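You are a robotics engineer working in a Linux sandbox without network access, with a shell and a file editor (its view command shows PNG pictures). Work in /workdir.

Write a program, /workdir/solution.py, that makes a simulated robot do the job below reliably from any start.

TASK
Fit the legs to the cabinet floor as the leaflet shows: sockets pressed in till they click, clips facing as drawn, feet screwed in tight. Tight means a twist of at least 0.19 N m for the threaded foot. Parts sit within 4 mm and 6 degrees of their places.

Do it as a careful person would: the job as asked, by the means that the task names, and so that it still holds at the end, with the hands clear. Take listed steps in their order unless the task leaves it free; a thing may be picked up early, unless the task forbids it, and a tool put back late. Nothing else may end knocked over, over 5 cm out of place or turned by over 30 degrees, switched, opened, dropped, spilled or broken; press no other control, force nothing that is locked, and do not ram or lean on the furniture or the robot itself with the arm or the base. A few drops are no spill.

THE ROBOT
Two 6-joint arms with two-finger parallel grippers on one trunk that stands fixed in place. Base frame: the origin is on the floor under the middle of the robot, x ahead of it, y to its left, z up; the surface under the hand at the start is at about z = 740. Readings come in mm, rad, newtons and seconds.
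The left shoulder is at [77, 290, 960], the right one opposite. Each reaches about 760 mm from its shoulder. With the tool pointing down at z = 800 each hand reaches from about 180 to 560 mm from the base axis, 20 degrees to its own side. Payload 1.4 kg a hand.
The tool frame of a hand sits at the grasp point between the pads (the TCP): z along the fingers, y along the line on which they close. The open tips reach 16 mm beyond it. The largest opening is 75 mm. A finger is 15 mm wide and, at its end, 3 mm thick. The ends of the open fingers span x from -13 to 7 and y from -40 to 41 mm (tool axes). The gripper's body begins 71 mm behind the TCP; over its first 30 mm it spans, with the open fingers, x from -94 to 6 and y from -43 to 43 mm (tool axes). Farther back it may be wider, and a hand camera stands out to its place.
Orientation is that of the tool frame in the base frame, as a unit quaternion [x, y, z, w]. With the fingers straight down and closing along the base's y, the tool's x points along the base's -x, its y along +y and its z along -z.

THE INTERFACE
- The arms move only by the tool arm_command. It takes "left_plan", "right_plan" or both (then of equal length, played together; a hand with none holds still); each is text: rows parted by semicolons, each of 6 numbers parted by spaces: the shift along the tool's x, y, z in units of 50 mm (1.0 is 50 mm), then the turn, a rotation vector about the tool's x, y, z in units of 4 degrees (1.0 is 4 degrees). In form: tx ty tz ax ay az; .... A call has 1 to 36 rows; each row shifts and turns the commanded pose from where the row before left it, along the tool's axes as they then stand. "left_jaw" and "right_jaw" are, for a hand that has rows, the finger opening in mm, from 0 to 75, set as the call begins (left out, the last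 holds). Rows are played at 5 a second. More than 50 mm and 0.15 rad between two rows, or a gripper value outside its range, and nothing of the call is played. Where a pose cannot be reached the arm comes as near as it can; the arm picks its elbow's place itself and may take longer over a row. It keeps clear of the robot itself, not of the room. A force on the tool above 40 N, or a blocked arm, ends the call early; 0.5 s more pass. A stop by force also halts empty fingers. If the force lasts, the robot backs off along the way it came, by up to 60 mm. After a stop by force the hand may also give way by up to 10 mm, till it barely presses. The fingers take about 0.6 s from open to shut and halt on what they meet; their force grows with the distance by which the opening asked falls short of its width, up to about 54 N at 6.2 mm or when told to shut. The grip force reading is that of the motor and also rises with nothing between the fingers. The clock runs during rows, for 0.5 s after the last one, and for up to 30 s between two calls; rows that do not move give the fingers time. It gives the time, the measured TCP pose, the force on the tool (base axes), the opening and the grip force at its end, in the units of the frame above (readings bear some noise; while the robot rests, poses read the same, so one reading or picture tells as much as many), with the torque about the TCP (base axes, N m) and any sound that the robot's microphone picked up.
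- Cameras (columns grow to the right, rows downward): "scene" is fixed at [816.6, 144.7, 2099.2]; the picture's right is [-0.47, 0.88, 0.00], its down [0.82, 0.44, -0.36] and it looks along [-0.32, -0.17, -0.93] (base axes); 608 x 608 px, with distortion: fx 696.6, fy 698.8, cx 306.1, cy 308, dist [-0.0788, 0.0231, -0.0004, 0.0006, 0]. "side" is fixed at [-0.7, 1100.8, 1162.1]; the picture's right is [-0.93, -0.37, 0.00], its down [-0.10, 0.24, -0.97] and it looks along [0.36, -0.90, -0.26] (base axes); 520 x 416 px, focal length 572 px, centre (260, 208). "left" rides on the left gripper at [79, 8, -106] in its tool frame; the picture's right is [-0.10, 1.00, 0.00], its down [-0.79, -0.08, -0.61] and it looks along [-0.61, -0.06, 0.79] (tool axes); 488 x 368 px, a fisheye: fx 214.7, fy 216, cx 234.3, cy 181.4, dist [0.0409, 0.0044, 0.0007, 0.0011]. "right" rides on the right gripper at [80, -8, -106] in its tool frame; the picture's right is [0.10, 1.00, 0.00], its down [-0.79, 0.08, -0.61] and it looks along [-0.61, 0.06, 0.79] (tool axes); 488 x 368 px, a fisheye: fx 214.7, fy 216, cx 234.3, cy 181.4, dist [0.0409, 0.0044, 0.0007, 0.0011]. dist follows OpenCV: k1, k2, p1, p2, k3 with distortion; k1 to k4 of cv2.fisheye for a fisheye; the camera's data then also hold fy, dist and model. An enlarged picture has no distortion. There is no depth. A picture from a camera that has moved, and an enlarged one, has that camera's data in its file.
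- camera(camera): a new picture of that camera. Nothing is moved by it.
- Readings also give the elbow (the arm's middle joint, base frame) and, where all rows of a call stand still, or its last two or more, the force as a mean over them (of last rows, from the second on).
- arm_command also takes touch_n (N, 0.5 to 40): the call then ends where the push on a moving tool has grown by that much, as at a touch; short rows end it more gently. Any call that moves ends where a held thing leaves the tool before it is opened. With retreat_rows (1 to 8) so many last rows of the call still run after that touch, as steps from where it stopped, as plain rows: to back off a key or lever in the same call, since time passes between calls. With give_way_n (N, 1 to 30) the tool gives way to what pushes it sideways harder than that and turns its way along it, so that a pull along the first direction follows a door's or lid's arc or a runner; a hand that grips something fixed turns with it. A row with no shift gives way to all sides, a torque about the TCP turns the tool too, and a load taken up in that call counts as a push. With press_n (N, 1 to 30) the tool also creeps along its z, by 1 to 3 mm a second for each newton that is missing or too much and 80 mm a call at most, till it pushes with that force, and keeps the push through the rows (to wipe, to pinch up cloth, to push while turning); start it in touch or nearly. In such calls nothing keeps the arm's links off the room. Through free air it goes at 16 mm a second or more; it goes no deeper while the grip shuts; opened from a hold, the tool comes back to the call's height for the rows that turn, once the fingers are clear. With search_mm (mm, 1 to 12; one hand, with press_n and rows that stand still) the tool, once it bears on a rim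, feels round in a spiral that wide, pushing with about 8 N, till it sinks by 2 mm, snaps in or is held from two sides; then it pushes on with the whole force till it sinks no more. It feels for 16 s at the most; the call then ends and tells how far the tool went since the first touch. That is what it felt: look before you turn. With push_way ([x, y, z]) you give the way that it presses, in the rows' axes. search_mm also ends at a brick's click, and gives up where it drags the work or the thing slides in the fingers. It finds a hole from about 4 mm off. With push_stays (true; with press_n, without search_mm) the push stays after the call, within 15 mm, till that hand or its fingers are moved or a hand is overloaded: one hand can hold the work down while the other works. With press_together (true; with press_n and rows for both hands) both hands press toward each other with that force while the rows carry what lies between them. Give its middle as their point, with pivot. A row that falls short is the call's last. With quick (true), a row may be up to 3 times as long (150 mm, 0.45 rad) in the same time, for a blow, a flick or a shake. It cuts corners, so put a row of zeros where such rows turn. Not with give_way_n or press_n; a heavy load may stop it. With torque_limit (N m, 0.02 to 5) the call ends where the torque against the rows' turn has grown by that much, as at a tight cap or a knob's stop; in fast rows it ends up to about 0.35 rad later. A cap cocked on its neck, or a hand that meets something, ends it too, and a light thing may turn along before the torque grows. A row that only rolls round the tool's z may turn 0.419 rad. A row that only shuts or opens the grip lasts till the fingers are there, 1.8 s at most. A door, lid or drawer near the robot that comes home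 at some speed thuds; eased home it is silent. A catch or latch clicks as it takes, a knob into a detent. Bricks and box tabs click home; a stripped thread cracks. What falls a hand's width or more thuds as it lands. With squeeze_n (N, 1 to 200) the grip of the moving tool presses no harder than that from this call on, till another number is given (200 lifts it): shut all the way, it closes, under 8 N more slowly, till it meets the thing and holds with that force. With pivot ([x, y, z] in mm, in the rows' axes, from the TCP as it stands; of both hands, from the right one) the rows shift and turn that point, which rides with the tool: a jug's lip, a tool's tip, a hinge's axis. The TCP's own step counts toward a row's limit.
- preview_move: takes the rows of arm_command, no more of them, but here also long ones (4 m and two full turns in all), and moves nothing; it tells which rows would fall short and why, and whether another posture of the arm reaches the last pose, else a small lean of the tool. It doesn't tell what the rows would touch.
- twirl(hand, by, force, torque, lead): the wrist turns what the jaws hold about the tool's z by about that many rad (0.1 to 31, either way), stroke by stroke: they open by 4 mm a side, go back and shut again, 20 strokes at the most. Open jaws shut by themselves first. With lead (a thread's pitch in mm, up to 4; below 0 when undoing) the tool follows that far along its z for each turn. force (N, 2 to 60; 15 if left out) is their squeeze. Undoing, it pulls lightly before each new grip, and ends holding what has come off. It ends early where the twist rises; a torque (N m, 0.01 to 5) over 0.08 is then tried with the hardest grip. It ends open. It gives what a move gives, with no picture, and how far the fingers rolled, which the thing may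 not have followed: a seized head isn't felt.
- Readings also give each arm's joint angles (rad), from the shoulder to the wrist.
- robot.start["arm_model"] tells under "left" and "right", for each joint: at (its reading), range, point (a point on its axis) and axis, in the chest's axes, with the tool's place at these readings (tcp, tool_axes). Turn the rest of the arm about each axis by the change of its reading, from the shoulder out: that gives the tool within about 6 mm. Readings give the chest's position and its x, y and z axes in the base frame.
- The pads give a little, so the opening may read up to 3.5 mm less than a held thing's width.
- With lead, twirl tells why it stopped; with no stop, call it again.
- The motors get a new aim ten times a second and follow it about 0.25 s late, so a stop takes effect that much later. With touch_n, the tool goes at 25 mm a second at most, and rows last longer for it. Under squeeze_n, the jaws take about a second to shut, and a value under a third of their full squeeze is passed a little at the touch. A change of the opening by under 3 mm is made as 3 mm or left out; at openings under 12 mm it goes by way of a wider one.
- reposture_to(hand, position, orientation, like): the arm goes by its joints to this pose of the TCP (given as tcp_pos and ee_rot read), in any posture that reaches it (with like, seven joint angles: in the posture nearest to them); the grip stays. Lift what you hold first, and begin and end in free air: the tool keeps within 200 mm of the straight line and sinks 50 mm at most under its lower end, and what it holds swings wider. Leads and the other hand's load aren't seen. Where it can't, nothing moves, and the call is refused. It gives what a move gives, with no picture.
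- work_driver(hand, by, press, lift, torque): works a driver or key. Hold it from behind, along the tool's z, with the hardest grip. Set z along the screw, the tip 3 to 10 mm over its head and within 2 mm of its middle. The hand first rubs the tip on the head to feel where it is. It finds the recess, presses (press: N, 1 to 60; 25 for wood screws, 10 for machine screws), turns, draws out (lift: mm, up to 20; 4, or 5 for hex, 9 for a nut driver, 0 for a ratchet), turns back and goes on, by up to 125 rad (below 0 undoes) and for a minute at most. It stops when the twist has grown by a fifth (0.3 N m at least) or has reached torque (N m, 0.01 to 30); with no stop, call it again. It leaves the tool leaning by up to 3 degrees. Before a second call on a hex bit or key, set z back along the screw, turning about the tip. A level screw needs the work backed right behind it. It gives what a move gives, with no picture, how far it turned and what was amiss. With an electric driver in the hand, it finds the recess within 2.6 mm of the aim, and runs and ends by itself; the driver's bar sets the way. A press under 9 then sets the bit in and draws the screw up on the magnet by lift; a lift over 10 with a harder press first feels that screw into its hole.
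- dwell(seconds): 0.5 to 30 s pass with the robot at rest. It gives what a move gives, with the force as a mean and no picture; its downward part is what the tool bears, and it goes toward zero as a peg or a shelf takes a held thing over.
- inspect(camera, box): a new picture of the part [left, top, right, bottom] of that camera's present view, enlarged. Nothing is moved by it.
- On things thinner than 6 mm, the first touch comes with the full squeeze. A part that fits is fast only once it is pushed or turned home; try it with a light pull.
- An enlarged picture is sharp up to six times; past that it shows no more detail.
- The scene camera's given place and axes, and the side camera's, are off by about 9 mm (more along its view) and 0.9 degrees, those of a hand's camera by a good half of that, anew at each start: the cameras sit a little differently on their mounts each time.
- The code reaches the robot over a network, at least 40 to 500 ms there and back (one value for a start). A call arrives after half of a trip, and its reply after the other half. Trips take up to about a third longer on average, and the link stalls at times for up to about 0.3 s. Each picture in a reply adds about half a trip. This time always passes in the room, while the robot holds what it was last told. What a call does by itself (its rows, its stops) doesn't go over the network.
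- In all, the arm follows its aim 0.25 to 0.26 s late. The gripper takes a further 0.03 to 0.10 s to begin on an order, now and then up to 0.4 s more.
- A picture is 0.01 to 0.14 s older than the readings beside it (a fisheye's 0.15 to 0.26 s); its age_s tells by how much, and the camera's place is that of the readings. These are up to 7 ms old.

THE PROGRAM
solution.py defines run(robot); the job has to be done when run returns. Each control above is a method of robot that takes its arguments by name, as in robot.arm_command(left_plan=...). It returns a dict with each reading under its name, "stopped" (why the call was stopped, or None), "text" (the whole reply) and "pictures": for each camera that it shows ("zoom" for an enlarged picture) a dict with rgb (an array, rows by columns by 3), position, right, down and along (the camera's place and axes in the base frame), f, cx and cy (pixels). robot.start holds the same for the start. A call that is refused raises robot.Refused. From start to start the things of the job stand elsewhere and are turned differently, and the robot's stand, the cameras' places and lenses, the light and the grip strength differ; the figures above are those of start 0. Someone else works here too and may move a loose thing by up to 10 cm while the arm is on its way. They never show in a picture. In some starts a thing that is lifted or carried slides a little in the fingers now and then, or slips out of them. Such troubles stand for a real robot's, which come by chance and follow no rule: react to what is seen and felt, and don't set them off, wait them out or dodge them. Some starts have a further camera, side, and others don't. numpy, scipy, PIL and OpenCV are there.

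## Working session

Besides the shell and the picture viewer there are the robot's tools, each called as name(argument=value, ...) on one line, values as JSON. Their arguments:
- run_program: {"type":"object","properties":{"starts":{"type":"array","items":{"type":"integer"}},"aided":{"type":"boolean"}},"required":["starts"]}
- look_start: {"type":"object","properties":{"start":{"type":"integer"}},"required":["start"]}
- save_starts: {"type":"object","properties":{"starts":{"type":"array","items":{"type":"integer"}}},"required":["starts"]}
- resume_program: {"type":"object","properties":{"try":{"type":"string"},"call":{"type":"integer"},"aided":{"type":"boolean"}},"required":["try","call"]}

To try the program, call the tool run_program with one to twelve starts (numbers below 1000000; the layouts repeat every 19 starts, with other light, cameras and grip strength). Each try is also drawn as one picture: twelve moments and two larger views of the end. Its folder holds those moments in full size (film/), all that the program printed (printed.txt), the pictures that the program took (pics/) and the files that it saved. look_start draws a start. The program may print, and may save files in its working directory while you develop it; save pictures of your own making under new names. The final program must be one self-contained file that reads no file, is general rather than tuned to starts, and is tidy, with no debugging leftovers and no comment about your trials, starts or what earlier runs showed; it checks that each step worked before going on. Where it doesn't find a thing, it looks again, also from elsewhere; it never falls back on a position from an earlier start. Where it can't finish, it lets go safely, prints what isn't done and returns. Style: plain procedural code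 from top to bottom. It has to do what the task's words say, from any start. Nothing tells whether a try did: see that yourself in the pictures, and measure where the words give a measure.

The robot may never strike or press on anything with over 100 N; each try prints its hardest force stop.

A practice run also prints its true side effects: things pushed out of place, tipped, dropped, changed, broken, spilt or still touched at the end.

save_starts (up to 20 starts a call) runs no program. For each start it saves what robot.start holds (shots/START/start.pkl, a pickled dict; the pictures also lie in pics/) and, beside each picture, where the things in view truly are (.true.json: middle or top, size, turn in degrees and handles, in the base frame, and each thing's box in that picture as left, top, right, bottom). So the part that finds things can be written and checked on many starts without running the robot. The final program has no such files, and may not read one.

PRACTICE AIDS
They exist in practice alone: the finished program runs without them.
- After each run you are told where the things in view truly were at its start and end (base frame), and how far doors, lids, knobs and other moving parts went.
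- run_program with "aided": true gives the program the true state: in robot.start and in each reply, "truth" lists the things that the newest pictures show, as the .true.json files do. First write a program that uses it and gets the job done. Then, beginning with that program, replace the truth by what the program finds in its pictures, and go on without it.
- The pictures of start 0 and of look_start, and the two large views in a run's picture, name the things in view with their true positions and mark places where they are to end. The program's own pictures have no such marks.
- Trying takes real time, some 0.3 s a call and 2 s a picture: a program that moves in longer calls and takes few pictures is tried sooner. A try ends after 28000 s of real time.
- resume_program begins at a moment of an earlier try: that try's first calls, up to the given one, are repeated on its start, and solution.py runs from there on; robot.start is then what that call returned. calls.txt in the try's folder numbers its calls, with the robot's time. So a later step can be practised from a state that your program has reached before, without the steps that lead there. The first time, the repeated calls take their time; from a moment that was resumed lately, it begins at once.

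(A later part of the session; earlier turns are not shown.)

```bash
cd /workdir && sed -n 505,516p runs/057_start163/calls.txt | cut -c1-330; echo; sed -n 426,436p runs/057_start156/calls.txt | cut -c1-330; echo; grep -B12 -m2 "SETBACK" runs/057_start154/log.txt | tail -13 | cut -c1-170
```

```text
505 822.4 s arm_command
506 824.9 s arm_command
507 826.5 s arm_command
508 828.2 s arm_command
509 829.2 s arm_command
510 829.9 s camera
511 831.1 s arm_command
512 832.0 s reposture_to
513 833.1 s arm_command
514 834.2 s arm_command
515 836.0 s arm_command
516 837.5 s arm_command

426 692.6 s arm_command
427 694.4 s arm_command
428 695.5 s arm_command
429 696.2 s camera
430 697.4 s arm_command
431 698.3 s reposture_to
432 699.4 s arm_command
433 700.5 s arm_command
434 703.5 s arm_command
435 704.8 s arm_command
436 705.9 s arm_command

#439 t826 c40  RUNG lean 5.3 side 2 tw 0.06 0.29 Fz 22 rel 20 tilt 5 sock 0 0 
#447 t840 c40  RUNG lean 5.3 side 4 tw 0.03 0.30 Fz 22 rel 19 tilt 5 sock 0 0 
#455 t854 c40  RUNG lean 5.3 side 6 tw 0.07 0.41 Fz 22 rel 19 tilt 6 sock 0 0 
#459 t858 c40  FREE rel 20 tilt 0 sock 0 0
#463 t865 c40 STOP stopped in row 2 (left hand): the arm was blocked; the commanded pose is now the measured one []
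#464 t865 c40  UNDO lean 5.3 side 4 tw -0.09 0.16 Fz 7 rel 19 tilt 5 sock 0 0 : the arm was blocked; the comma
#471 t877 c40 STOP stopped in row 2 (left hand): the arm was blocked; the commanded pose is now the measured one []
#472 t877 c40  UNDO lean 5.3 side 5 tw 0.05 0.09 Fz 7 rel 19 tilt 5 sock 0 0 : the arm was blocked; the comma
#479 t889 c40 STOP stopped in row 2 (left hand): the arm was blocked; the commanded pose is now the measured one []
#480 t889 c40  UNDO lean 5.3 side 6 tw 0.13 0.12 Fz 5 rel 20 tilt 6 sock 0 0 : the arm was blocked; the comma
#488 t900 c40  UNDO lean 5.3 side 7 tw -0.01 -0.41 Fz 29 rel 19 tilt 5 sock 0 0 
#489 t902 c40 LET OFF [2.9, -2.7, 2.1]
#494 t909 c41 SETBACK a foot isn't rightly between the fingers
```

```bash
cd /workdir; grep -h "REFUSED" runs/05*/log.txt | cut -c1-200 | sort | uniq -c | head; grep -h -B3 "LET OFF" runs/054*/log.txt | cut -c1-150 | head -40
```

```text
(no output)
```

```bash
cd /workdir && cat > an59.py <<'E'
from an58 import rows
import numpy as np
for w in('out','ccw','in','cw'):
    print(w)
    for r in sorted([r for r in rows if r['way']==w and not r['pulse'] and r['r']],key=lambda r:r['P']):
        print('  ',r['s'],r['P'],'%3d'%r['speed'],' | '.join('%2d %5.2f %5.2f%s'%(x[0],x[4],x[5],x[1]) for x in r['r']))
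E
python3 an59.py | head -42; grep -h "turn " runs/057_start165/log.txt | cut -c1-120 | tail -12
```

```text
out
   165 (17, 35)  44  2 -0.04  0.16  | 13 -0.01  0.22  | 13 -0.04  0.27  | 14 -0.06  0.22  | 14 -0.08  0.25 
   164 (20, 30) 130  8  0.02  0.14  | 19 -0.05  0.25  | 20 -0.03  0.31  | 20 -0.03  0.28  | 21 -0.05  0.34 
   164 (20, 30) 130  9  0.04  0.15  | 20  0.01  0.25  | 20  0.01  0.31  | 21  0.03  0.30  | 21 -0.03  0.28 
   152 (23, 25)  25 19  0.05  0.20  | 20  0.10  0.31  | 20  0.06  0.28  | 20  0.06  0.35  | 20  0.04  0.30 
   168 (23, 25)  44  1 -0.01  0.15  |  9 -0.04  0.29  | 12 -0.01  0.28  | 12 -0.01  0.29  | 12 -0.00  0.30 
   168 (23, 25)  25  0  0.03  0.17  |  9  0.00  0.24  | 10  0.01  0.27  | 12 -0.01  0.31  | 13 -0.09  0.33 
   159 (25, 25) 130  5 -0.04  0.10  |  6  0.06  0.08  |  6  0.05  0.13  |  7  0.06  0.24  | 10  0.09  0.23 
   159 (25, 25)  44  5 -0.03  0.13  |  9  0.08  0.15  |  9  0.11  0.14  |  8  0.07  0.13  | 12  0.01  0.18 
   163 (28, 20)  25 11  0.06  0.22  | 15  0.02  0.26  | 16  0.03  0.31  | 16 -0.06  0.38  | 20 -0.03  0.37 
   163 (28, 20)  44 21  0.06  0.21  | 21  0.07  0.32  | 21  0.01  0.34  | 20 -0.03  0.36  | 21 -0.05  0.39 
   163 (28, 20) 130 21  0.02  0.19  | 20  0.08  0.29  | 21  0.03  0.32  | 21 -0.03  0.38  | 21 -0.03  0.39 
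   170 (36, 0)  44  6  0.03  0.24  | 15 -0.03  0.31  | 21 -0.06  0.38  | 22 -0.02  0.37  | 22 -0.02  0.41 
   170 (36, 0)  25 22  0.03  0.21  | 21 -0.01  0.25  | 21 -0.02  0.31  | 21 -0.03  0.40  | 21 -0.08  0.42 
ccw
   164 (20, 30)  25 28  0.02  0.19  | 28 -0.09  0.13  | 28 -0.08  0.32  | 28 -0.06  0.29  | 28  0.05  0.41 
   164 (20, 30) 130 28 -0.03  0.11  | 27 -0.10  0.17  | 28 -0.08  0.24  | 29 -0.01  0.34  | 29 -0.01  0.41 
   187 (21, 30) 130  3  0.07  0.13  |  9 -0.10  0.09  |  9 -0.02  0.17  | 12  0.03  0.25  | 11  0.05  0.30 
   152 (23, 25)  44  2  0.03  0.18  | 16 -0.04  0.22  | 23  0.01  0.28  | 23  0.05  0.40  | 23  0.10  0.46 
   152 (23, 25)  25 23  0.04  0.20  | 23 -0.06  0.24  | 23  0.01  0.28  | 23  0.09  0.31  | 23  0.08  0.38 
   168 (23, 25)  25 13  0.00  0.11  | 16 -0.08  0.19  | 16  0.01  0.31  | 16  0.08  0.36  | 19  0.13  0.39 
   168 (23, 25) 130 18  0.02  0.15  | 19 -0.01  0.24  | 19  0.00  0.26  | 18  0.08  0.37  | 18  0.11  0.43 
   154 (25, 20)  25 19  0.09  0.19  | 19 -0.04  0.22  | 20  0.06  0.29  | 19  0.03  0.30  | 19  0.07  0.41 
   159 (25, 25)  25  6  0.01  0.20  | 10 -0.04  0.07  | 10  0.05  0.12  | 11  0.07  0.21  | 15  0.13  0.26 
   170 (36, 0)  44 20 -0.03  0.26  | 21  0.01  0.50  | 21  0.02  0.55  | 22  0.04  0.52  | 22  0.00  0.45 
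   170 (36, 0)  25 21 -0.03  0.24  | 22 -0.02  0.37  | 22  0.05  0.55  | 22  0.02  0.52  | 21 -0.00  0.50 
   170 (36, 0) 130  5  0.01  0.21  | 16 -0.01  0.27  | 21  0.08  0.39  | 21  0.10  0.37  | 22  0.02  0.38 
   170 (36, 0)  25 22 -0.09  0.22  | 22  0.09  0.34  | 22  0.04  0.34  | 22  0.07  0.39  | 21  0.06  0.43 
   156 (36, 15) 130  0  0.03  0.03L |  1 -0.07 -0.07L | 12  0.04 -0.17B | 13 -0.03 -0.03L | 13  0.12 -0.16B
in
   165 (17, 35) 130  3 -0.07  0.14  | 11 -0.09 -0.13B | 16 -0.08 -0.19B | 16 -0.14 -0.14L | 16 -0.10 -0.10L
   165 (17, 35)  25  3 -0.05  0.11  | 14 -0.09  0.03B | 17 -0.03 -0.09B | 16 -0.13 -0.13L | 17 -0.08 -0.08L
   165 (17, 35)  44 22 -0.11  0.11  | 23 -0.06 -0.09B | 22 -0.03 -0.04B | 22 -0.08 -0.08L | 22 -0.09 -0.09L
   164 (20, 30)  44 14  0.03  0.12  | 18 -0.07  0.26  | 20 -0.08 -0.02B | 21 -0.07 -0.07L | 21 -0.05 -0.05L
   164 (20, 30) 130 28  0.03  0.13  | 28 -0.06  0.21  | 28 -0.07 -0.13B | 28 -0.06 -0.06L | 28 -0.06 -0.06L
   187 (21, 30)  25 21  0.05  0.14  | 20 -0.07  0.23  | 20 -0.08 -0.01B | 20 -0.08 -0.08L | 21 -0.07 -0.07L
   168 (23, 25) 130  1  0.07  0.25  |  8 -0.03  0.26  |  9 -0.01  0.22  |  9  0.05 -0.12B |  9 -0.05 -0.05L
   168 (23, 25)  44 19  0.07  0.17  | 18 -0.10  0.23  | 18 -0.11  0.23  | 18 -0.06 -0.09B | 18 -0.04 -0.04L
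   154 (25, 20)  25 19  0.07  0.19  | 19 -0.03  0.31  | 19 -0.05  0.27  | 19 -0.08  0.25  | 19 -0.01 -0.03B
   159 (25, 25) 130  5 -0.03  0.10  |  8 -0.05  0.22  | 11  0.01  0.21  | 12 -0.02  0.17  | 12  0.02 -0.08B
   170 (36, 0)  44 16 -0.01  0.19  | 16  0.03  0.25  | 20 -0.00  0.37  | 22 -0.02  0.36  | 21 -0.03  0.36 
   156 (36, 15) 130 13  0.03  0.03L | 13  0.05  0.25 
#181 t324 c34 turn 0.10 l [ 82.5 159.1 884.1] F [-6.3, -0.3, 10.1] Q [-0.02, 0.04, 0.1] w 54.0  
#182 t324 c34    LEG turn t(-1 1 z774 t1 y-143) f(-2 1 z854 t1 y-115)
#187 t339 c34 turn 0.12 l [ 83.  159.1 884.8] F [-7.0, 0.0, 10.1] Q [-0.04, 0.04, 0.13] w 54.0  
#188 t339 c34    LEG turn t(-1 1 z774 t0 y-152) f(-1 1 z853 t0 y134)
#193 t354 c34 turn 0.11 l [ 82.7 159.6 885. ] F [-6.6, 0.3, 10.1] Q [-0.02, 0.01, 0.15] w 54.6  
#194 t354 c34    LEG turn t(-1 1 z774 t1 y-160) f(-2 1 z851 t1 y24)
#199 t369 c34 turn 0.08 l [ 83.  160.  885.3] F [-7.0, 0.9, 9.4] Q [-0.02, -0.01, 0.12] w 54.9  
#200 t369 c34    LEG turn t(-1 1 z774 t0 y-171) f(-1 1 z850 t0 y-85)
#205 t384 c34 turn 0.12 l [ 82.6 159.3 885.6] F [-5.9, 0.2, 10.9] Q [0.01, 0.05, 0.13] w 54.9  
#206 t384 c34    LEG turn t(-1 1 z773 t1 y-178) f(-2 1 z849 t1 y165)
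#211 t397 c34 turn 0.19 l [ 81.5 160.3 886.8] F [4.7, -3.8, 9.4] Q [-0.13, 0.01, 0.15] w 54.9  
#212 t397 c34    LEG turn t(-1 0 z774 t1 y158) f(-2 0 z849 t1 y105)
```

```bash
cd /workdir && cat src/y_run.py src/l_survey.py; cat src/z_dev.py
```

```text
# The leaflet's steps: each part's hole, its underside's height over its kind's seat, and the way that a clip's plate faces.
JOB = ([(kind, hole, 0, 0) for kind in ("socket", "tube") for hole in HOLES]
       + [("clip", HOLES[0], 0, 90), ("clip", HOLES[2], 0, 90), ("clip", HOLES[2], HEIGHT["clip"], 180), ("clip", HOLES[3], 0, 180)]
       + [("foot", hole, 0, 0) for hole in HOLES])

def set_aside(arm, parts):
    """Puts down whatever the hand holds, on a free place of the floor."""
    kind = arm["held"]["kind"]
    pairs = stations(kind, but(parts, arm["held"]), sum(LETTINGS[kind], []))
    check(len(pairs), "there is no room to set a %s down" % kind)
    set_down(arm, parts, min(pairs, key=lambda pair: letting_go(arm, parts, pair[0])[0] + 20 * (pair[0, 2, 2] < 0.99)))

def free_hands(arms, parts):
    """Puts down or lets go of what the hands hold, and parks the arms."""
    for arm in arms:
        if np.abs(arm["q"] - PARKED).max() > 0.2:
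            relieve(arm)
            if arm["held"] and arm["held"].get("hole"):
                let_go(arm, 40)
            elif arm["held"]:
                go(arm, [within_reach(arm, raised(true_pose(arm), 30))], step=12)
                set_aside(arm, parts)
            elif true_pose(arm)[2, 3] < 925:
                stay(arm, 3, max(arm["jaw"], min(arm["width"] + 11, 75)))
                go(arm, [within_reach(arm, drawn_back(true_pose(arm), 35))], step=12)
    park(arms, parts)

def do_step(arms, parts, step):
    """Makes the next move toward one step of the job. Gives whether the step is done."""
    kind, hole, height, heading = step
    goal = frame(turn(np.radians(heading) * UP), [*hole, SEAT[kind] + height])
    loose = [p for p in parts if p["kind"] == kind and not p.get("hole")]
    check(loose, "no loose %s is found" % kind)
    move = plan_move(arms, parts, loose, goal, rise_over(kind, goal), [p for p in parts if p.get("hole") == hole])
    check(move, "no hand can get at a %s" % kind)
    arm, part, tool, grip, station = move
    log("MOVE", step, arm["hand"], middle(part).round(), "pitch %.0f" % np.degrees(np.arccos(min(1, -tool[2, 2]))), "w", GRIPS[kind][grip][1], "" if station is None else station[0][:3, 2:].T.round(2).tolist())  #DEV
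    park(arms, parts, arm)
    fetch(arm, parts, part, tool, grip)
    if station is not None:
        set_down(arm, parts, station)
    elif put_in(arms, arm, parts, goal, step):
        look(arm, parts)
        versus(part, "DONE")  #DEV
    else:
        log("FAILED to put in")  #DEV
        set_aside(arm, parts)
    return "step" in part

def open_steps(parts):
    return [step for step in JOB if not any(p.get("step") == step for p in parts)]

def loose_feet(parts):
    return [p for p in parts if p["kind"] == "foot" and p.get("hole") and not p.get("tight")]

def stray_clips(parts):
    return [p for p in parts if p["kind"] == "clip" and p.get("hole") and p["checks"] < 2]

def left_to_do(parts):
    leg = lambda hole: "the %s %s leg" % ("far" if hole[0] > 0 else "near", "left" if hole[1] > 0 else "right")
    return (["fitting a %s to %s" % (kind, leg(hole)) for kind, hole, _, _ in open_steps(parts)]
            + ["tightening the foot of " + leg(p["hole"]) for p in loose_feet(parts)]
            + ["setting a clip straight on " + leg(p["hole"]) for p in stray_clips(parts)])

def work(arms, parts):
    """Goes through the job. After a setback it frees the hands and looks for the loose parts anew."""
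    setbacks, moves, upset = 0, 0, not parts
    while left_to_do(parts) and setbacks < 8 and moves < 12:
        try:
            if upset:
                free_hands(arms, parts)
                if WORLD["scene"] is None:
                    place_scene(arms)
                if open_steps(parts):
                    survey(arms, parts)
                upset = False
            checkpoint(arms, parts, 16 - len(open_steps(parts)) + sum("tight" in p or p.get("checks", 0) > 1 for p in parts))  #DEV
            moves += 1
            follow_floor(arms, parts)
            if open_steps(parts):
                if not do_step(arms, parts, open_steps(parts)[0]):
                    continue
            elif loose_feet(parts):
                screw(arms, parts, loose_feet(parts)[0])
            else:
                clip = min(stray_clips(parts), key=lambda p: (p["checks"] + 2 * (p["rounds"] > 2), p["rounds"], -p["goal"][2, 3]))
                if clip["rounds"] > 2:
                    return
                set_clips(arms, parts, clip["hole"])
            setbacks = moves = arms[0]["shy"] = arms[1]["shy"] = 0
        except (RuntimeError, ValueError, arms[0]["robot"].Refused) as trouble:
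            print("Setback:", trouble)
            log("SETBACK", trouble, "" if isinstance(trouble, RuntimeError) else __import__("traceback").format_exc())  #DEV
            upset, setbacks = True, setbacks + 1

def run(robot):
    arms, parts = [make_arm(robot, hand, np.eye(4)) for hand in ("left", "right")], []
    for arm in arms:
        play(arm, [PARKED], jaw=75)
    work(arms, parts)
    for _ in range(3):
        try:
            free_hands(arms, parts)
            break
        except (RuntimeError, ValueError, robot.Refused) as trouble:
            print("Setback:", trouble)
    print("Not done: %s." % ", ".join(left_to_do(parts)) if left_to_do(parts) else "Done.")
    for hole in HOLES: leg_state(hole, "end")  #DEV

# Places of the left hand, with its heading, from which to look over the bench; the right hand takes their mirror images.
LOOKOUTS = [[(-70, 110, 950, -20), (-20, 250, 945, 50), (-70, 340, 960, 0), (-20, 400, 945, -45), (50, 350, 935, 10)],
            [(20, 40, 950, -60), (30, 200, 960, 0), (-120, 280, 950, 70), (-120, 400, 950, -20), (110, 380, 930, 30), (110, 270, 930, -30)]]
ZOOMS = [(-190, 290, 190, 470), (-190, 200, -470, -190), (-190, 170, -230, 230)]

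def scene_zoom(arms, region):
    """An enlarged picture of the scene camera that shows this part of the bench, with the robot's pixels hidden."""
    scene = WORLD["scene"]
    uv = np.clip(project(scene, block(*region, TABLE_Z, TABLE_Z + 120)), 0, scene["rgb"].shape[1::-1])
    view = view_of(arms[0]["robot"].inspect(camera="scene", box=[int(v) for v in (*uv.min(0), *uv.max(0))])["pictures"]["zoom"])
    view["T"] = scene["T"] @ np.linalg.inv(scene["given"]) @ view["T"]
    pieces = [moved(arms[0]["stand"], SHELF)]
    for arm in arms:
        joints = moved(arm["stand"], skeleton(arm["chain"], arm["q"])[2])[1:, None] + drum(50, -40, 40, 8)
        pieces += [np.vstack(ends) for ends in zip(joints, joints[1:])] + [moved(true_pose(arm), V) for V in jaw_pieces(75) + PALM + CAMERA]
    view["hidden"] = paint(view, pieces, grow=8)
    keep(view)  #DEV
    return view

def floor_slide(arms, parts):
    """The pose that the scene camera now sees the floor in."""
    view = scene_zoom(arms, ZOOMS[2])
    view["hidden"] |= paint(view, hulls(parts), grow=3)
    P, way, layer = bench_edges(view["T"][:3, 3], open_holes(parts))
    edges = P[layer == BLUE], way[layer == BLUE], layer[layer == BLUE]
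    for anywhere, reaches in ((False, (4, 3, 2, 2)), (False, (20, 12, 7, 4, 2, 2)), (True, (14, 10, 7, 4, 2, 2))):
        rough = find_floor(view) if anywhere else np.eye(4)
        place = lambda x: rough @ frame(turn(x[2] * UP), [x[0], x[1], 0])
        x, matched, seen, H = fit_edges([view], lambda eye: edges, place, [10, 10, 0.04], reaches, None, 0.3)
        log("  floor", show(gap(np.eye(4), place(x))), matched, seen, np.diag(np.linalg.inv(H))[:2] ** 0.5)  #DEV
        if matched > 0.75 * seen and np.diag(np.linalg.inv(H))[:2].max() < 0.15:
            return place(x)
    return np.eye(4)

def place_scene(arms):
    """Finds the floor, and with it where the robot stands and where the scene camera truly is."""
    scene = view_of(arms[0]["robot"].camera(camera="scene")["pictures"]["scene"])
    stand = np.linalg.inv(find_floor(scene))
    scene.update(given=scene["T"], T=stand @ scene["T"])
    scene["hidden"] = paint(scene, [SHELF], stand, 6)
    matched, seen, _ = locate(scene, HOLES, np.r_[[10] * 3, [0.016] * 3], 0.03)
    log("scene", matched, seen)  #DEV
    check(matched > max(100, 0.4 * seen), "the floor isn't found")
    WORLD["scene"] = scene
    for arm in arms:
        arm["stand"] = stand
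    scene["T"] = np.linalg.inv(floor_slide(arms, [])) @ scene["T"]

def follow_floor(arms, parts):
    """If the floor has slid, moves all that isn't fitted to it the other way in its frame."""
    back = np.linalg.inv(floor_slide(arms, parts))
    corners = np.array([(*hole, FLOOR_Z) for hole in HOLES])
    if np.abs(moved(back, corners) - corners).max() > 0.6:
        WORLD["bench"] = back @ WORLD["bench"]
        for thing in [WORLD["scene"]] + [p for p in parts if not p.get("hole")]:
            thing["T"] = back @ thing["T"]
        for arm in arms:
            arm["stand"] = back @ arm["stand"]
            arm["sights"] = [(q, way, back @ T, weight) for q, way, T, weight in arm["sights"]]
        log("  SLID", show(gap(WORLD["bench"], np.eye(4))))  #DEV

def look_from(arm, parts, x, y, z, heading):
    travel(arm, parts, within_reach(arm, pointing([x, arm["side"] * y, z], arm["side"] * heading)), 2, 75)
    return look(arm, parts)

def get_to_know(arm):
    """Learns how an arm's readings err and where its camera sits, over the bare floor."""
    for x, y, heading in ((-90, 100, -20), (-50, 70, -40), (-20, 100, 0)):
        look_from(arm, [], x + 20, y + 10, 950, heading)
        look_from(arm, [], x, y, 865, heading)
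        seated = seat_camera(arm)
        go(arm, [within_reach(arm, raised(true_pose(arm), 80))])
        if seated and len(arm["sights"]) > 1:
            return
    check(False, "the %s hand's camera doesn't find the floor" % arm["hand"])

def survey(arms, parts):
    """Looks over the whole bench for the parts that are not yet fitted, and again from elsewhere if some are in doubt."""
    fitted = [p for p in parts if p.get("hole")]
    follow_floor(arms, parts)
    views = [scene_zoom(arms, region) for region in ZOOMS]
    shift = np.random.uniform(-1, 1, 4) * [25, 25, 0, 15] * bool(parts)
    for lookouts in LOOKOUTS:
        for arm in arms:
            if not arm["sights"]:
                get_to_know(arm)
            views += [look_from(arm, fitted, *(place + shift)) for place in lookouts]
            park(arms, fitted)
        found = find_parts(views, fitted)
        for p in found:  #DEV
            log(" found", p["kind"], p["rest"], middle(p).round(), "%.2f" % p["share"], p["rivals"])  #DEV
            versus(p)  #DEV
        for p in found:
            p["failures"] = sum(old.get("failures", 0) for old in parts if np.linalg.norm(middle(old) - middle(p)) < 10)
        if len(fitted + found) == len(JOB) and min(p["share"] for p in found) > 0.45:
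            break
    parts[:] = fitted + found

def check_places(view, parts):
    """Checks that the loose parts which the view shows still lie where they did."""
    for part in parts:
        if not part.get("hole") and not part.get("held") and facing([view], middle(part)):
            tint = colour_at(view, part["kind"], part["T"])
            if len(tint) > 60 and tint.mean() < 0.2: log("   tint", part["kind"], middle(part).round(), len(tint), tint.mean())  #DEV
            check(len(tint) < 60 or tint.mean() > -0.4, "a %s is no longer where it was" % part["kind"])

def but(parts, part):
    return [p for p in parts if p is not part]

OFF={0:(100,0),1:(0,0),2:(50,-50),3:(0,0),4:(50,150),5:(50,-50),6:(100,0),7:(150,50),8:(0,0),9:(100,50),10:(50,0),11:(100,150),12:(150,50),13:(150,0),14:(0,0),15:(0,50),16:(150,150),17:(50,50),18:(0,100)}
class Spy:
    def __init__(s,r): s.r=r;s.start=r.start;s.n=0;s.truth=r.start.get('truth');s.Refused=r.Refused;s.clock=r.start['clock']
    def __getattr__(s,k):
        def f(**a):
            if s.clock>DEV.get('tmax',2500)+200: raise KeyboardInterrupt
            s.n+=1;o=getattr(s.r,k)(**a);s.clock=o.get('clock',s.clock)
            if o.get('truth'): s.truth=o['truth']
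            if 'heard' in o['text'] and 'snap' not in o['text']: log('HEARD',[l for l in o['text'].split('\n') if 'heard' in l])
            return o
        return f
def flush_views():
    for v in KEPT:
        w={k:x for k,x in v.items() if k not in('layers','tints','rgb')}
        w['png']=cv2.imencode('.png',v['rgb'])[1]
        if 'hidden' in w: w['hidden']=cv2.imencode('.png',w['hidden'])[1]
        os.makedirs('views',exist_ok=True);pickle.dump(w,open('views/%d.pkl'%v['n'],'wb'))
    KEPT.clear()
def checkpoint(arms,parts,done):
    n=DEV['robot'].n;flush_views();log('CHECKPOINT',n,'done',done)
    pickle.dump(([{k:v for k,v in a.items() if k!='robot' and k!='reply'} for a in arms],parts,done,n),open('ck%d.pkl'%n,'wb'));pickle.dump({'bench':WORLD['bench'],'scene':dict(WORLD['scene'],layers=None,hidden=None)},open('w%d.pkl'%n,'wb'))
    if done>=DEV.get('until',99) or DEV['robot'].clock>DEV.get('tmax',2500) or os.path.exists('/workdir/STOP') or os.path.exists('STOP'): raise KeyboardInterrupt
def restore(robot):
    arms,parts,done,robot.n=pickle.load(open(DEV['resume'],'rb'))
    for a in arms:
        a['robot']=robot;a.setdefault('shy',0)
        if DEV.get('call',robot.n)!=robot.n: a['aim']=None;a['q']=np.array(robot.start[a['hand']+'_joint angles'])[a['chain']['used']]
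    robot.n=DEV.get('call',robot.n)
    w=DEV['resume'].replace('/ck','/w')
    for p in parts:
        if p.get('hole'): p.setdefault('goal',p['T']);p.setdefault('checks',0);p.setdefault('rounds',0)
    if os.path.exists(w): WORLD.update(pickle.load(open(w,'rb')))
    else:
        stands=[a['stand'] for a in arms];park(arms,parts);place_scene(arms)
        for a,s in zip(arms,stands): a['stand']=s
    return arms,parts
real_run=run
if os.path.exists('/workdir/exp.py'): exec(open('/workdir/exp.py').read())
def run(robot):
    import json,traceback
    start=int(os.getcwd().split('start')[-1].split('_')[0].split('/')[0]) if 'start' in os.getcwd() else None
    if os.path.exists('/workdir/dev.json'): DEV.update(json.load(open('/workdir/dev.json')))
    if robot.start['clock']<1: DEV['resume']=None
    if start is None: start=DEV['start']
    DEV.update(robot=Spy(robot),log=open('log.txt','w'),centre=np.array([335+OFF[start%19][0],-105+OFF[start%19][1],0.]))
    try: work(*restore(DEV['robot'])) if DEV.get('resume') else real_run(DEV['robot'])
    except KeyboardInterrupt: print('stopped early')
    except Exception: log(traceback.format_exc());print(traceback.format_exc()[-400:])
    finally: flush_views();log('END')
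```

```bash
cd /workdir && cat src/o_clips.py
```

```text
# A clip's plate all but outweighs its ring, so it tips over the rim that it rests on unless it lies well inward.
RIM = 20.3
# How far the lower of two clips turns when their leg is jogged for the upper.
JOG_TURN = 0.04

def look_at(arm, parts, point, way):
    """A picture that shows a point clear of the fingers, from low down and looking about along this way or against it."""
    swing, slope, far, heading, pitch = (v.ravel() for v in np.meshgrid(
        np.radians(np.arange(-180, 180, 15)), [0.6, 0.9, 1.3], [170, 220], np.arange(-180, 180, 20), [-20, 0, 20, 40]))
    poses = pointing([0, 0, 0], heading, pitch)
    eye = point + far[:, None] * unit(UP + slope[:, None] * (turn(np.multiply.outer(swing, UP)) @ way))
    poses[:, :3, 3] = eye - moved(poses, arm["mount"][:3, 3])
    sight = unit(moved(np.linalg.inv(poses @ arm["mount"]), point))
    hand = unit(moved(np.linalg.inv(arm["mount"]), np.vstack(jaw_pieces(75))))
    good = np.flatnonzero((sight[:, 2] > 0.8) & (np.abs(sight[:, 1]) < 0.5) & ((sight @ hand.T).max(1) < 0.965))
    Q = joints_for(arm, poses[good])
    cost = (3 * np.arcsin(np.abs(np.sin(swing))) + np.abs(swing) / 5 + far / 100 - 2 * slope)[good] + 0.5 * np.linalg.norm(Q - arm["q"], axis=1)
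    reached = leeway(arm["chain"], Q) > 0.08
    check(reached.any(), "a pose is out of reach")
    Q = Q[reached][np.argsort(cost[reached])[:400]]
    travel(arm, parts, Q[np.minimum(room_for(arm, Q, hand_skin(75), obstacles(arm, parts)), 18).argmax()], 3, 75)
    return look(arm, parts)

def clip_pose(goal, x):
    """A clip's pose on its leg, from its shift outward, aside and up, its roll and tip over the rim, and its turn."""
    return goal @ frame(turn(x[5] * UP)) @ frame(turn([x[3], x[4], 0]), [RIM, x[1], x[2]]) @ frame(p=[x[0] - RIM, 0, 0])

def place_by_socket(zoom, socket):
    """Corrects the place of an enlarged picture by the outline of a seated socket in it."""
    orange = cv2.dilate((tints(zoom)[..., 1] > 0).astype(np.uint8), np.ones((13, 13)))
    tube = paint(zoom, [drum(17, HEIGHT["socket"] - 5, 125), drum(29, 120, 134)], socket["T"], 3)
    x, matched, seen, _ = fit_edges([dict(zoom, hidden=zoom["hidden"] | orange | tube)], lambda eye: outline(SHAPES["socket"][1:], eye, DARK, 1.0),
                                    lambda x: frame(p=x) @ socket["T"], [1.5] * 3, sharpened(zoom), None, 0.5)
    log("  socket", x, matched, seen)  #DEV
    if matched > 0.7 * seen + 10:
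        zoom["T"] = frame(p=-x) @ zoom["T"]

def measure_clip(arm, parts, clip):
    """Finds how a clip lies on its leg, from beside its plate."""
    goal, hole = clip["goal"], clip["hole"]
    socket = next(p for p in parts if p["kind"] == "socket" and p.get("hole") == hole)
    leg = [drum(16.5, goal[2, 3] + HEIGHT["clip"], MOUTH["clip"]) + [*hole, 0]]
    over = [p for p in parts if p["kind"] in ("clip", "foot") and p.get("hole") and p["T"][2, 3] > goal[2, 3] + 10]
    edges, doubt = part_edges("clip", 1.0), [3, 2, 0.6, 0.03, 0.5, 3]
    turns = np.radians(np.arange(-180, 180, 6))
    for swing in (0, 0, 0.6, -0.6, 1.2, -1.2):
        side = unit(clip["T"][:3, 1] * [1, 1, 0])
        side = turn(swing * UP) @ side * np.copysign(1, -side[:2] @ hole)
        view = look_at(arm, parts, moved(clip["T"], [15, 0, 7]), side)
        zoom = close_up(arm, view, np.vstack([moved(goal, drum(42, 0, 14)), *hulls([socket])]))
        place_by_socket(zoom, socket)
        view, zoom = (dict(v, hidden=v["hidden"] | paint(v, leg, grow=2)) for v in hiding([view, zoom], over))
        cover = np.array([colour_at(view, "clip", goal @ frame(turn(a * UP))).sum() for a in turns])
        peaks = np.flatnonzero((cover >= np.roll(cover, 1)) & (cover > np.roll(cover, -1)))
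        fits = []
        for a in (clip.get("lie", np.zeros(6))[5], *turns[peaks[np.argsort(-cover[peaks])[:3]]]):
            for out, tip in ((-1, 0), (0, 0.24)):
                x = fit_edges([view], edges, lambda x: clip_pose(goal, x), doubt, (6, 4, 3, 2), [out, 0, 0, 0, tip, a], 0.5)[0]
                fits.append(fit_edges([zoom], edges, lambda x: clip_pose(goal, x), doubt, sharpened(zoom)[1:], x, 0.7))
        x, matched, seen, _ = max(fits, key=lambda fit: fit[1] ** 1.5 / (fit[2] + 20))
        x[5] = (x[5] + np.pi) % (2 * np.pi) - np.pi
        log("  CLIP", zoom["n"], show(x), matched, seen, moved(np.linalg.inv(clip_pose(goal, x)), view["T"][:3, 3]).round())  #DEV
        fit_edges([zoom], edges, lambda x: clip_pose(goal, x), doubt, (2,), x, 0.7); KEPT[-1]["fit"] = zoom.get("fit")  #DEV
        if matched > 0.35 * seen + 10 and np.abs(x[:3]).max() < 6:
            clip.update(lie=x, T=clip_pose(goal, x))
            eye = moved(np.linalg.inv(clip["T"]), view["T"][:3, 3])
            if matched > 0.5 * seen + 15 and (swing or abs(x[5]) > 0.35 or abs(eye[0] - 15) < 1.2 * abs(eye[1])):
                return
    check(False, "a clip isn't seen on its leg")

def sits_well(lie, degrees):
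    return np.hypot(1.6 * max(lie[4], 0), lie[5]) < np.radians(degrees) and abs(lie[3]) < 0.07 and np.linalg.norm(lie[:2]) < 3.2

def list_rubs(opening):
    """The tool's poses in a clip's frame in which a fingertip just touches the face of its plate, their costs and their ways out.

    Open fingers straddle the leg and lean aside past its foot; shut ones lean in from the front.
    """
    if opening:
        side, lean, out, spin = (v.ravel() for v in np.meshgrid([-90, 90], np.r_[-55:-24:5, 45:66:5], [3, 8, 14], np.arange(-40, 41, 8)))
        tools = (frame(turn(np.outer(np.radians(spin), UP))) @ frame(turn(np.outer(np.radians(out), [0, 1, 0])))
                 @ pointing([0, 0, 0], side, lean))
        cost = (lean / 35) ** 2 + ((out - 6) / 6) ** 2 + (spin / 14) ** 2
        fingers = np.array([np.vstack(finger_pieces(opening)[0::2][int(T[0, 1] > 0)]) for T in tools])
        away = np.outer(np.sign(tools[:, 1, 2]), [0, -48, 0]) + [6, 0, 20]
    else:
        side, lean, spin = (v.ravel() for v in np.meshgrid(np.radians(np.arange(-90, 91, 15)), np.arange(10, 56, 7.5), np.arange(0, 360, 20)))
        tools = frame(turn(np.radians(lean)[:, None] * np.column_stack([-np.sin(side), np.cos(side), 0 * side]))) @ pointing([0, 0, 0], spin)
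        cost = 5 + (lean / 25) ** 2
        fingers = np.tile(np.vstack(finger_pieces(0)[0::2]), (len(tools), 1, 1))
        away = np.tile([10.0, 0, 25], (len(tools), 1))
    corners = fingers @ np.swapaxes(tools[:, :3, :3], 1, 2)
    tip = fingers[0, :, 2] > 0
    first = corners[:, tip, 0].min(1)
    weights = np.exp((first[:, None] - corners[:, tip, 0]) / 1.5)
    touch = np.sum(weights[..., None] * corners[:, tip], 1) / weights.sum(1)[:, None]
    tools[:, :3, 3] = [36, 0, 8.5] - np.column_stack([first, touch[:, 1:]])
    good = (corners[:, ~tip, 0].min(1) > first + 0.5) & (tools[:, 0, 0] < 0.35 + opening)
    return tools[good], cost[good], away[good]

RUBS = {opening: list_rubs(opening) for opening in (75, 0)}

def plan_rub(arms, parts, clip, shy):
    """The arm, its opening, pose and way out at a clip's plate, and the turns through which to rub it, as far toward its goal as it can."""
    riders = [p for p in parts if p["kind"] == "clip" and p.get("hole") == clip["hole"] and p["goal"][2, 3] > clip["goal"][2, 3]]
    yaw, off = clip["lie"][5], clip["lie"][5] + JOG_TURN * len(riders)
    # The finger slips and the arm falls short, so the aim lies beyond the goal.
    by = (off + np.sign(off) * (min(0.025 + 0.3 * abs(off), 0.14) + clip.get("beyond", 0))) * (abs(off) > 0.04)
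    poses = clip["goal"] @ frame(turn(np.outer(np.linspace(yaw, yaw - by, int(abs(by) / 0.17) + 2), UP)))
    best = (np.inf,)
    for arm, (opening, (tools, cost, away)) in itertools.product(arms, RUBS.items()):
        fixed = obstacles(arm, parts, [clip, *riders], shy)
        for hand, used in clip.get("rubs", ()):
            cost = cost + 2.5 * (hand == arm["hand"]) * (np.abs(tools - used)[:, :3, :3].max((1, 2)) < 0.3)
        stops = frame(p=np.stack([0 * away + [-2, 0, 0], 0 * away + [6, 0, -6], away / 2 + [3, 0, -3], away], 1)) @ tools[:, None]
        alive, (spare, room) = np.arange(len(tools)), np.full((2, len(tools)), np.inf)
        for i, pose in enumerate(poses):
            solids = fixed + placed(solids_of(riders), pose @ np.linalg.inv(poses[0]))
            T = pose @ stops[alive]
            Q = joints_for(arm, T)
            spare[alive] = np.minimum(spare[alive], leeway(arm["chain"], Q).min(1)) * (above_ground(T[:, 1], np.vstack(PALM + CAMERA)) > 5)
            Q, alive = Q[spare[alive] > 0.04], alive[spare[alive] > 0.04]
            for k in range(4):
                if len(alive):
                    room[alive] = np.minimum(room[alive], room_for(arm, Q[:, k], hand_skin(opening), solids))
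                    Q, alive = Q[room[alive] > 3], alive[room[alive] > 3]
            if not len(alive):
                break
            total = cost[alive] + 300 / (room[alive] ** 2 + 5) + 0.25 / spare[alive] + (i < len(poses) - 1) * (12 + 4 * (len(poses) - i))
            if total.min() < best[0] and (i > 1 or i == len(poses) - 1):
                best = (total.min(), arm, opening, tools[alive[total.argmin()]], away[alive[total.argmin()]], poses[:i + 1])
    log("  plan %.1f" % best[0], shy)  #DEV
    return best[1:]

def creep(arm, Q, step):
    """Moves slowly through Q, and then leads on those joints that friction has kept short of its end."""
    go(arm, Q, step=step, wait=2)
    for _ in range(2):
        short = np.maximum((Q[-1] - arm["q"]) * arm["way"], 0) * arm["way"]
        if np.linalg.norm(forward(arm["chain"], arm["q"])[1][:3] @ short) < 1.2:
            break
        go(arm, [arm["goal"] + 0.7 * short], step=step, wait=2)
    log("  creep", ((Q[-1] - arm["q"]) * arm["way"] * 1e3).round(), DEV["where"]())  #DEV

def rub(arms, parts, clip, arm, opening, tool, away, poses):
    """Pushes a clip's plate inward with a fingertip, lifts it level and draws it round by friction, and eases off.

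    The depth varies from try to try, as the arm errs: a clip that rides on another takes less of it.
    """
    at = lambda pose, out, up: pose @ frame(p=[out, 0, up]) @ tool
    tries = len(clip.setdefault("rubs", []))
    depth = (3.0, 2.2, 3.8, 2.6)[tries % 4] - 0.8 * (clip["goal"][2, 3] > SEAT["clip"]) - 0.6 * (not opening)
    top = (0.5, 1.5, 0)[tries % 3]
    drop = 2 + 17 * np.clip(clip["lie"][4], 0, 0.28)
    log("RUB", clip["hole"], clip["goal"][2, 3], arm["hand"], len(poses), "x", tool[:3, 0], "z", tool[:3, 2], "o %d" % opening, "depth %.1f,%.1f drop %.1f" % (depth, top, drop), show(clip["lie"]))  #DEV
    tip = moved(np.linalg.inv(tool), [36, 0, 8.5])  #DEV
    DEV["where"] = lambda: (moved(np.linalg.inv(DEV["pose"]) @ true_pose(arm), tip) - moved(tool, tip)).round(1)  #DEV
    DEV["pose"] = poses[0]  #DEV
    clip["rubs"].append((arm["hand"], tool))
    park(arms, parts, arm)
    travel(arm, parts, joints_for(arm, poses[0] @ frame(p=away) @ tool), 2, opening)
    look(arm, parts)
    straight(arm, at(poses[0], 6, -drop), step=10, wait=2)
    look(arm, parts)
    settle(arm, at(poses[0], 4.5, -drop), unit(UP - poses[0][:3, 0]), within=1.3, tries=3, run_up=3)
    creep(arm, joints_for(arm, np.array([at(poses[0], 3, 0.5 - drop), at(poses[0], -depth, top)]), arm["way"]), 2)
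    leg_state(clip["hole"], "lifted")  #DEV
    if np.linalg.norm(gap(poses[0], poses[-1])) > 0.01:
        DEV["pose"] = poses[-1]  #DEV
        creep(arm, joints_for(arm, at(poses[1:], -depth, top), arm["way"]), 4)
        leg_state(clip["hole"], "drawn")  #DEV
    straight(arm, at(poses[-1], 4, top + 2), step=1.2)
    straight(arm, poses[-1] @ frame(p=away) @ tool, step=10)
    leg_state(clip["hole"], "left")  #DEV
    clip.update(T=poses[-1], lie=gap(clip["goal"], poses[-1]))

def jog_leg(arms, parts, clip, by):
    """Leans a leg toward a clip's plate and spins it by so many rad, holding its foot too lightly to undo it.

    The clip tips, jams and goes along. The ring of a clip under it is left as far toward that plate as it goes.
    """
    hole, way = clip["hole"], unit(clip["T"][:3, 0] * [1, 1, 0])
    arm, poses = plan_strokes(arms, parts, hole)
    steps = min(int(abs(by) / np.radians(10)) + 1, len(poses) - 1)
    by = np.sign(by) * min(abs(by), np.radians(10) * steps)
    poses = poses[steps:] if by > 0 else poses[:-steps]
    pose = poses[np.abs(poses[:, :3, 1] @ way).argmax()]
    poses = frame(turn(np.outer(np.linspace(0, by, steps + 1), UP)) @ pose[:3, :3], pose[:3, 3])
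    log("JOG", hole, arm["hand"], "%.0f" % np.degrees(by))  #DEV
    come_to_foot(arms, arm, parts, pose)
    stay(arm, 1, 0, squeeze_n=4)
    stay(arm, 2)
    go(arm, joints_for(arm, leaning(hole, way, 5) @ poses[[0, *range(steps + 1)]]), step=8)
    leg_state(hole, "rocked")  #DEV
    go(arm, [joints_for(arm, leaning(hole, way, 1.5) @ poses[-1])], step=4, wait=2)
    stay(arm, 2, 75)
    straight(arm, raised(true_pose(arm), 40), step=20)
    leg_state(hole, "righted")  #DEV
    clip["lie"][4:] = 0.26, clip["lie"][5] + by
    clip["T"] = clip_pose(clip["goal"], clip["lie"])

def set_clips(arms, parts, hole):
    """Brings a leg's clips, which screwing drags round and tips, level and to face as drawn. Counts how often they are seen so."""
    everywhere = [p for p in parts if p["kind"] == "clip" and p.get("hole")]
    clips = sorted((p for p in everywhere if p["hole"] == hole), key=lambda p: p["goal"][2, 3])
    lower, upper, arm = clips[0], clips[-1], arms[int(hole[1] < 0)]
    rubbed, jogs = None, 0
    if all(p["checks"] == 1 for p in everywhere):
        park(arms, parts, arm)
        order(arm, "dwell", seconds=30)
    for tries in range(10 * len(clips)):
        park(arms, parts, arm)
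        follow_floor(arms, parts)
        for clip in clips[::-1]:
            measure_clip(arm, parts, clip)
        leg_state(hole, "seen")  #DEV
        degrees = min(3.6 + 0.6 * (len(clips) + lower["checks"] + lower["rounds"]) + 0.1 * tries, 5.2)
        if all(sits_well(clip["lie"], degrees) for clip in clips):
            for clip in clips:
                clip["checks"] += 1
            return
        for clip in everywhere:
            clip["checks"] = min(clip["checks"], int(clip["hole"] != hole))
        if rubbed:
            short = rubbed["lie"][5] * np.sign(rubbed["was"]) > 0.06 and abs(rubbed["was"]) < 0.35
            rubbed["beyond"] = min(rubbed.get("beyond", 0) + 0.03, 0.09) * short
        # Turning the lower clip takes the upper along and upsets it, but the upper's weight keeps the lower level.
        turns = [lower, upper] if abs(lower["lie"][5] + JOG_TURN * (not jogs)) > np.radians(degrees) or sits_well(upper["lie"], degrees) else [upper]
        if turns[0] is not lower and upper["lie"][4] > 0.07 and jogs < 1 + (abs(upper["lie"][5]) > 0.2):
            jog_leg(arms, parts, upper, -upper["lie"][5] * (abs(upper["lie"][5]) > 0.05))
            rubbed, jogs = None, jogs + 1
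            continue
        plans = ((clip, plan_rub(arms, parts, clip, shy)) for clip in turns[:len(clips)] for shy in (6, 0, -3))
        rubbed, plan = next((pair for pair in plans if pair[1]), (None, None))
        if plan:
            rubbed["was"], jogs = rubbed["lie"][5], 0
            rub(arms, parts, rubbed, *plan)
        else:
            jog_leg(arms, parts, upper, -upper["lie"][5] + 0.3 * (abs(upper["lie"][5]) < 0.05) * (-1) ** tries)
    for clip in clips:
        clip["rounds"] += 1
```

```bash
cd /workdir && grep -h "PRESSED" runs/057*/log.txt | sed 's/.*PRESSED rel [-0-9]* //' | sort | uniq -c; grep -h "HEARD" runs/057*/log.txt | sed 's/.*HEARD//' | sort | uniq -c; cat src/h_look.py | sed -n 1,69p; grep -n "def fit_part" -A22 src/i_find.py; grep -n "def leg_state" -A14 src/b_dev.py
```

```text
     13 tilt 0 sock 0 0
      1 tilt 1 sock 1 0
      1 tilt 2 sock 2 0
      1  ['heard: thud']

def take(arm, box=None):
    """A picture of the hand's camera, or an enlarged part of it, placed in the floor's frame by the arm's errors."""
    robot, hand = arm["robot"], arm["hand"]
    if box is None:
        view = view_of(robot.camera(camera=hand)["pictures"][hand])
    else:
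        view = view_of(robot.inspect(camera=hand, box=[int(v) for v in box])["pictures"]["zoom"])
    arm["q"] = inverse(arm["chain"], view["T"] @ np.linalg.inv(arm["given mount"]))
    view["T"] = true_pose(arm) @ arm["mount"]
    keep(view)  #DEV
    return view

def look(arm, parts):
    """Takes a picture, finds the hand's true pose from it and learns the arm's errors. Gives the picture."""
    view = take(arm)
    first = len(arm["sights"]) < 1
    if arm["held"]:
        arm["held"]["T"] = true_pose(arm) @ arm["grip"]
    hand = paint(view, jaw_pieces(arm["width"]) + PALM, true_pose(arm), 4)
    shelf = lambda grow: paint(view, [SHELF], arm["stand"] @ nudge(arm["errors"][:6]), grow)
    view["hidden"] = hand | shelf(8) | paint(view, hulls(parts), grow=4)
    holes, about = open_holes(parts), np.linalg.inv(arm["mount"])
    if len(arm["sights"]) < 3:
        matched, seen, H = locate(view, holes, np.r_[[25 if first else 10] * 3, [0.07] * 3], 0.2 if first else 0.08, about)
    else:
        matched, seen, H = locate(view, holes, np.r_[[4] * 3, [0.015] * 3], 0, about)
    before = true_pose(arm)  #DEV
    if matched > max(40, 0.45 * seen):
        spread = np.linalg.inv(H + np.diag(np.r_[[1e-4] * 3, [10] * 3])) + np.diag(np.r_[[0.6] * 3, [0.002] * 3] ** 2)
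        arm["sights"].append((arm["q"], arm["way"], view["T"] @ about, np.linalg.cholesky(np.linalg.inv(spread)).T))
        learn_errors(arm)
    log("  look %d/%d" % (matched, seen), show(gap(before, view["T"] @ about)), show(gap(before, true_pose(arm))))  #DEV
    view["T"] = true_pose(arm) @ arm["mount"]
    view["hidden"] = hand | shelf(5)
    if arm["held"]:
        arm["held"]["T"] = true_pose(arm) @ arm["grip"]
    return view

def close_up(arm, view, points):
    """An enlarged picture of the part of a view that shows these points."""
    uv = project(view, points)
    at, half = (uv.min(0) + uv.max(0)) / 2, max(np.ptp(uv, axis=0).max() / 2 + 8, 41)
    size = np.array(view["rgb"].shape[1::-1])
    half = min(half, size.min() / 2 - 1)
    at = np.clip(at, half, size - half)
    zoom = take(arm, [*(at - half), *(at + half)])
    zoom["hidden"] = paint(zoom, jaw_pieces(arm["width"]) + PALM, true_pose(arm), int(zoom["f"][0] / 100))
    return zoom

def seat_camera(arm):
    """Finds where the camera truly sits on the hand, from the fingertips against the white floor."""
    view = take(arm, (154, 101, 314, 261))
    view["T"] = arm["given mount"]
    def tips(eye):
        P, way, layer = outline(finger_pieces(arm["width"]), eye, DARK, 0.4)
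        return P[P[:, 2] > -8], way[P[:, 2] > -8], layer[P[:, 2] > -8]
    fits = [fit_edges([view], tips, nudge, np.r_[5, 5, 5, [0.002] * 3], (25, 16, 10, 6, 3, 2), [x, y, 0, 0, 0, 0])
            for x in (-5, 0, 5) for y in (-5, 0, 5)]
    x, matched, seen, _ = max(fits, key=lambda fit: fit[1])
    log("  seat", show(x), matched, seen)  #DEV
    if matched < 0.6 * seen or not seen:
        return False
    mount = np.linalg.inv(nudge(x)) @ arm["given mount"]
    arm["sights"] = [(q, way, T @ arm["mount"] @ np.linalg.inv(mount), weight) for q, way, T, weight in arm["sights"]]
    arm["mount"] = mount
    if arm["sights"]:
        learn_errors(arm)
    return True
78:def fit_part(views, kind, T, doubt, reaches):
79-    """Fits a part's pose, nudged about its middle in the floor's axes. Gives the pose and how well it is seen, from 0 to 1."""
80-    at = frame(p=moved(T, MIDDLE[kind]))
81-    place = lambda x: at @ nudge(x) @ np.linalg.inv(at) @ T
82-    x, matched, seen, _ = fit_edges(views, part_edges(kind), place, np.maximum(doubt, 1e-4), reaches, None, 0.4)
83-    share = matched / (seen + 40) * stands_out(views, kind, place(x))
84-    return place(x), share if kind != "tube" or band_shows(views, place(x)) else 0.55 * share
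85-
86-def fit_resting(views, kind, T, thorough):
87-    """Fits a part that may slide and turn on its top. A thorough fit starts from other headings and places too."""
88-    at = frame(p=moved(T, MIDDLE[kind]))
89-    starts = [(0, 0)]
90-    if thorough and (kind == "clip") == (abs(T[2, 2]) > 0.9):
91-        starts += [(by, along) for by in (0, 180) for along in (-15, 15)] * (kind == "tube")
92-        starts += [(by, 0) for by in (25, -25, 50, -50, 75, -75, 180, 150, -150, 110, -110)]
93-    fits = []
94-    for by, along in starts:
95-        start = at @ frame(turn(np.radians(by) * UP), along * T[:3, 2]) @ np.linalg.inv(at) @ T
96-        fits.append(fit_part(views, kind, start, [5, 5, 0, 0, 0, 0.3], (8, 6, 4, 3, 3)))
97-        if fits[-1][1] > 0.7:
98-            break
99-    return max(fits, key=lambda fit: fit[1])
100-
26:def leg_state(hole, tag=""):  #DEV
27-    r = DEV["robot"]  #DEV
28-    if not r or not r.truth: return  #DEV
29-    r.camera(camera="scene")  #DEV
30-    near = [t for t in r.truth if np.hypot(*(np.array(t["centre"]) - DEV["centre"])[:2] - hole) < 30]  #DEV
31-    axis = next((np.array(t["centre"][:2]) for t in near if "socket" in t["name"]), DEV["centre"][:2] + hole)  #DEV
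32-    log("   LEG", tag, " ".join("%s(%d %d z%d t%d y%d)" % (t["name"].split()[-1][0], *(t["centre"][:2] - axis), t["foot_top_z"][0], t["tilt"], t["yaw"]) for t in sorted(near, key=lambda t: t["centre"][2]) if "socket" not in t["name"]))  #DEV
```

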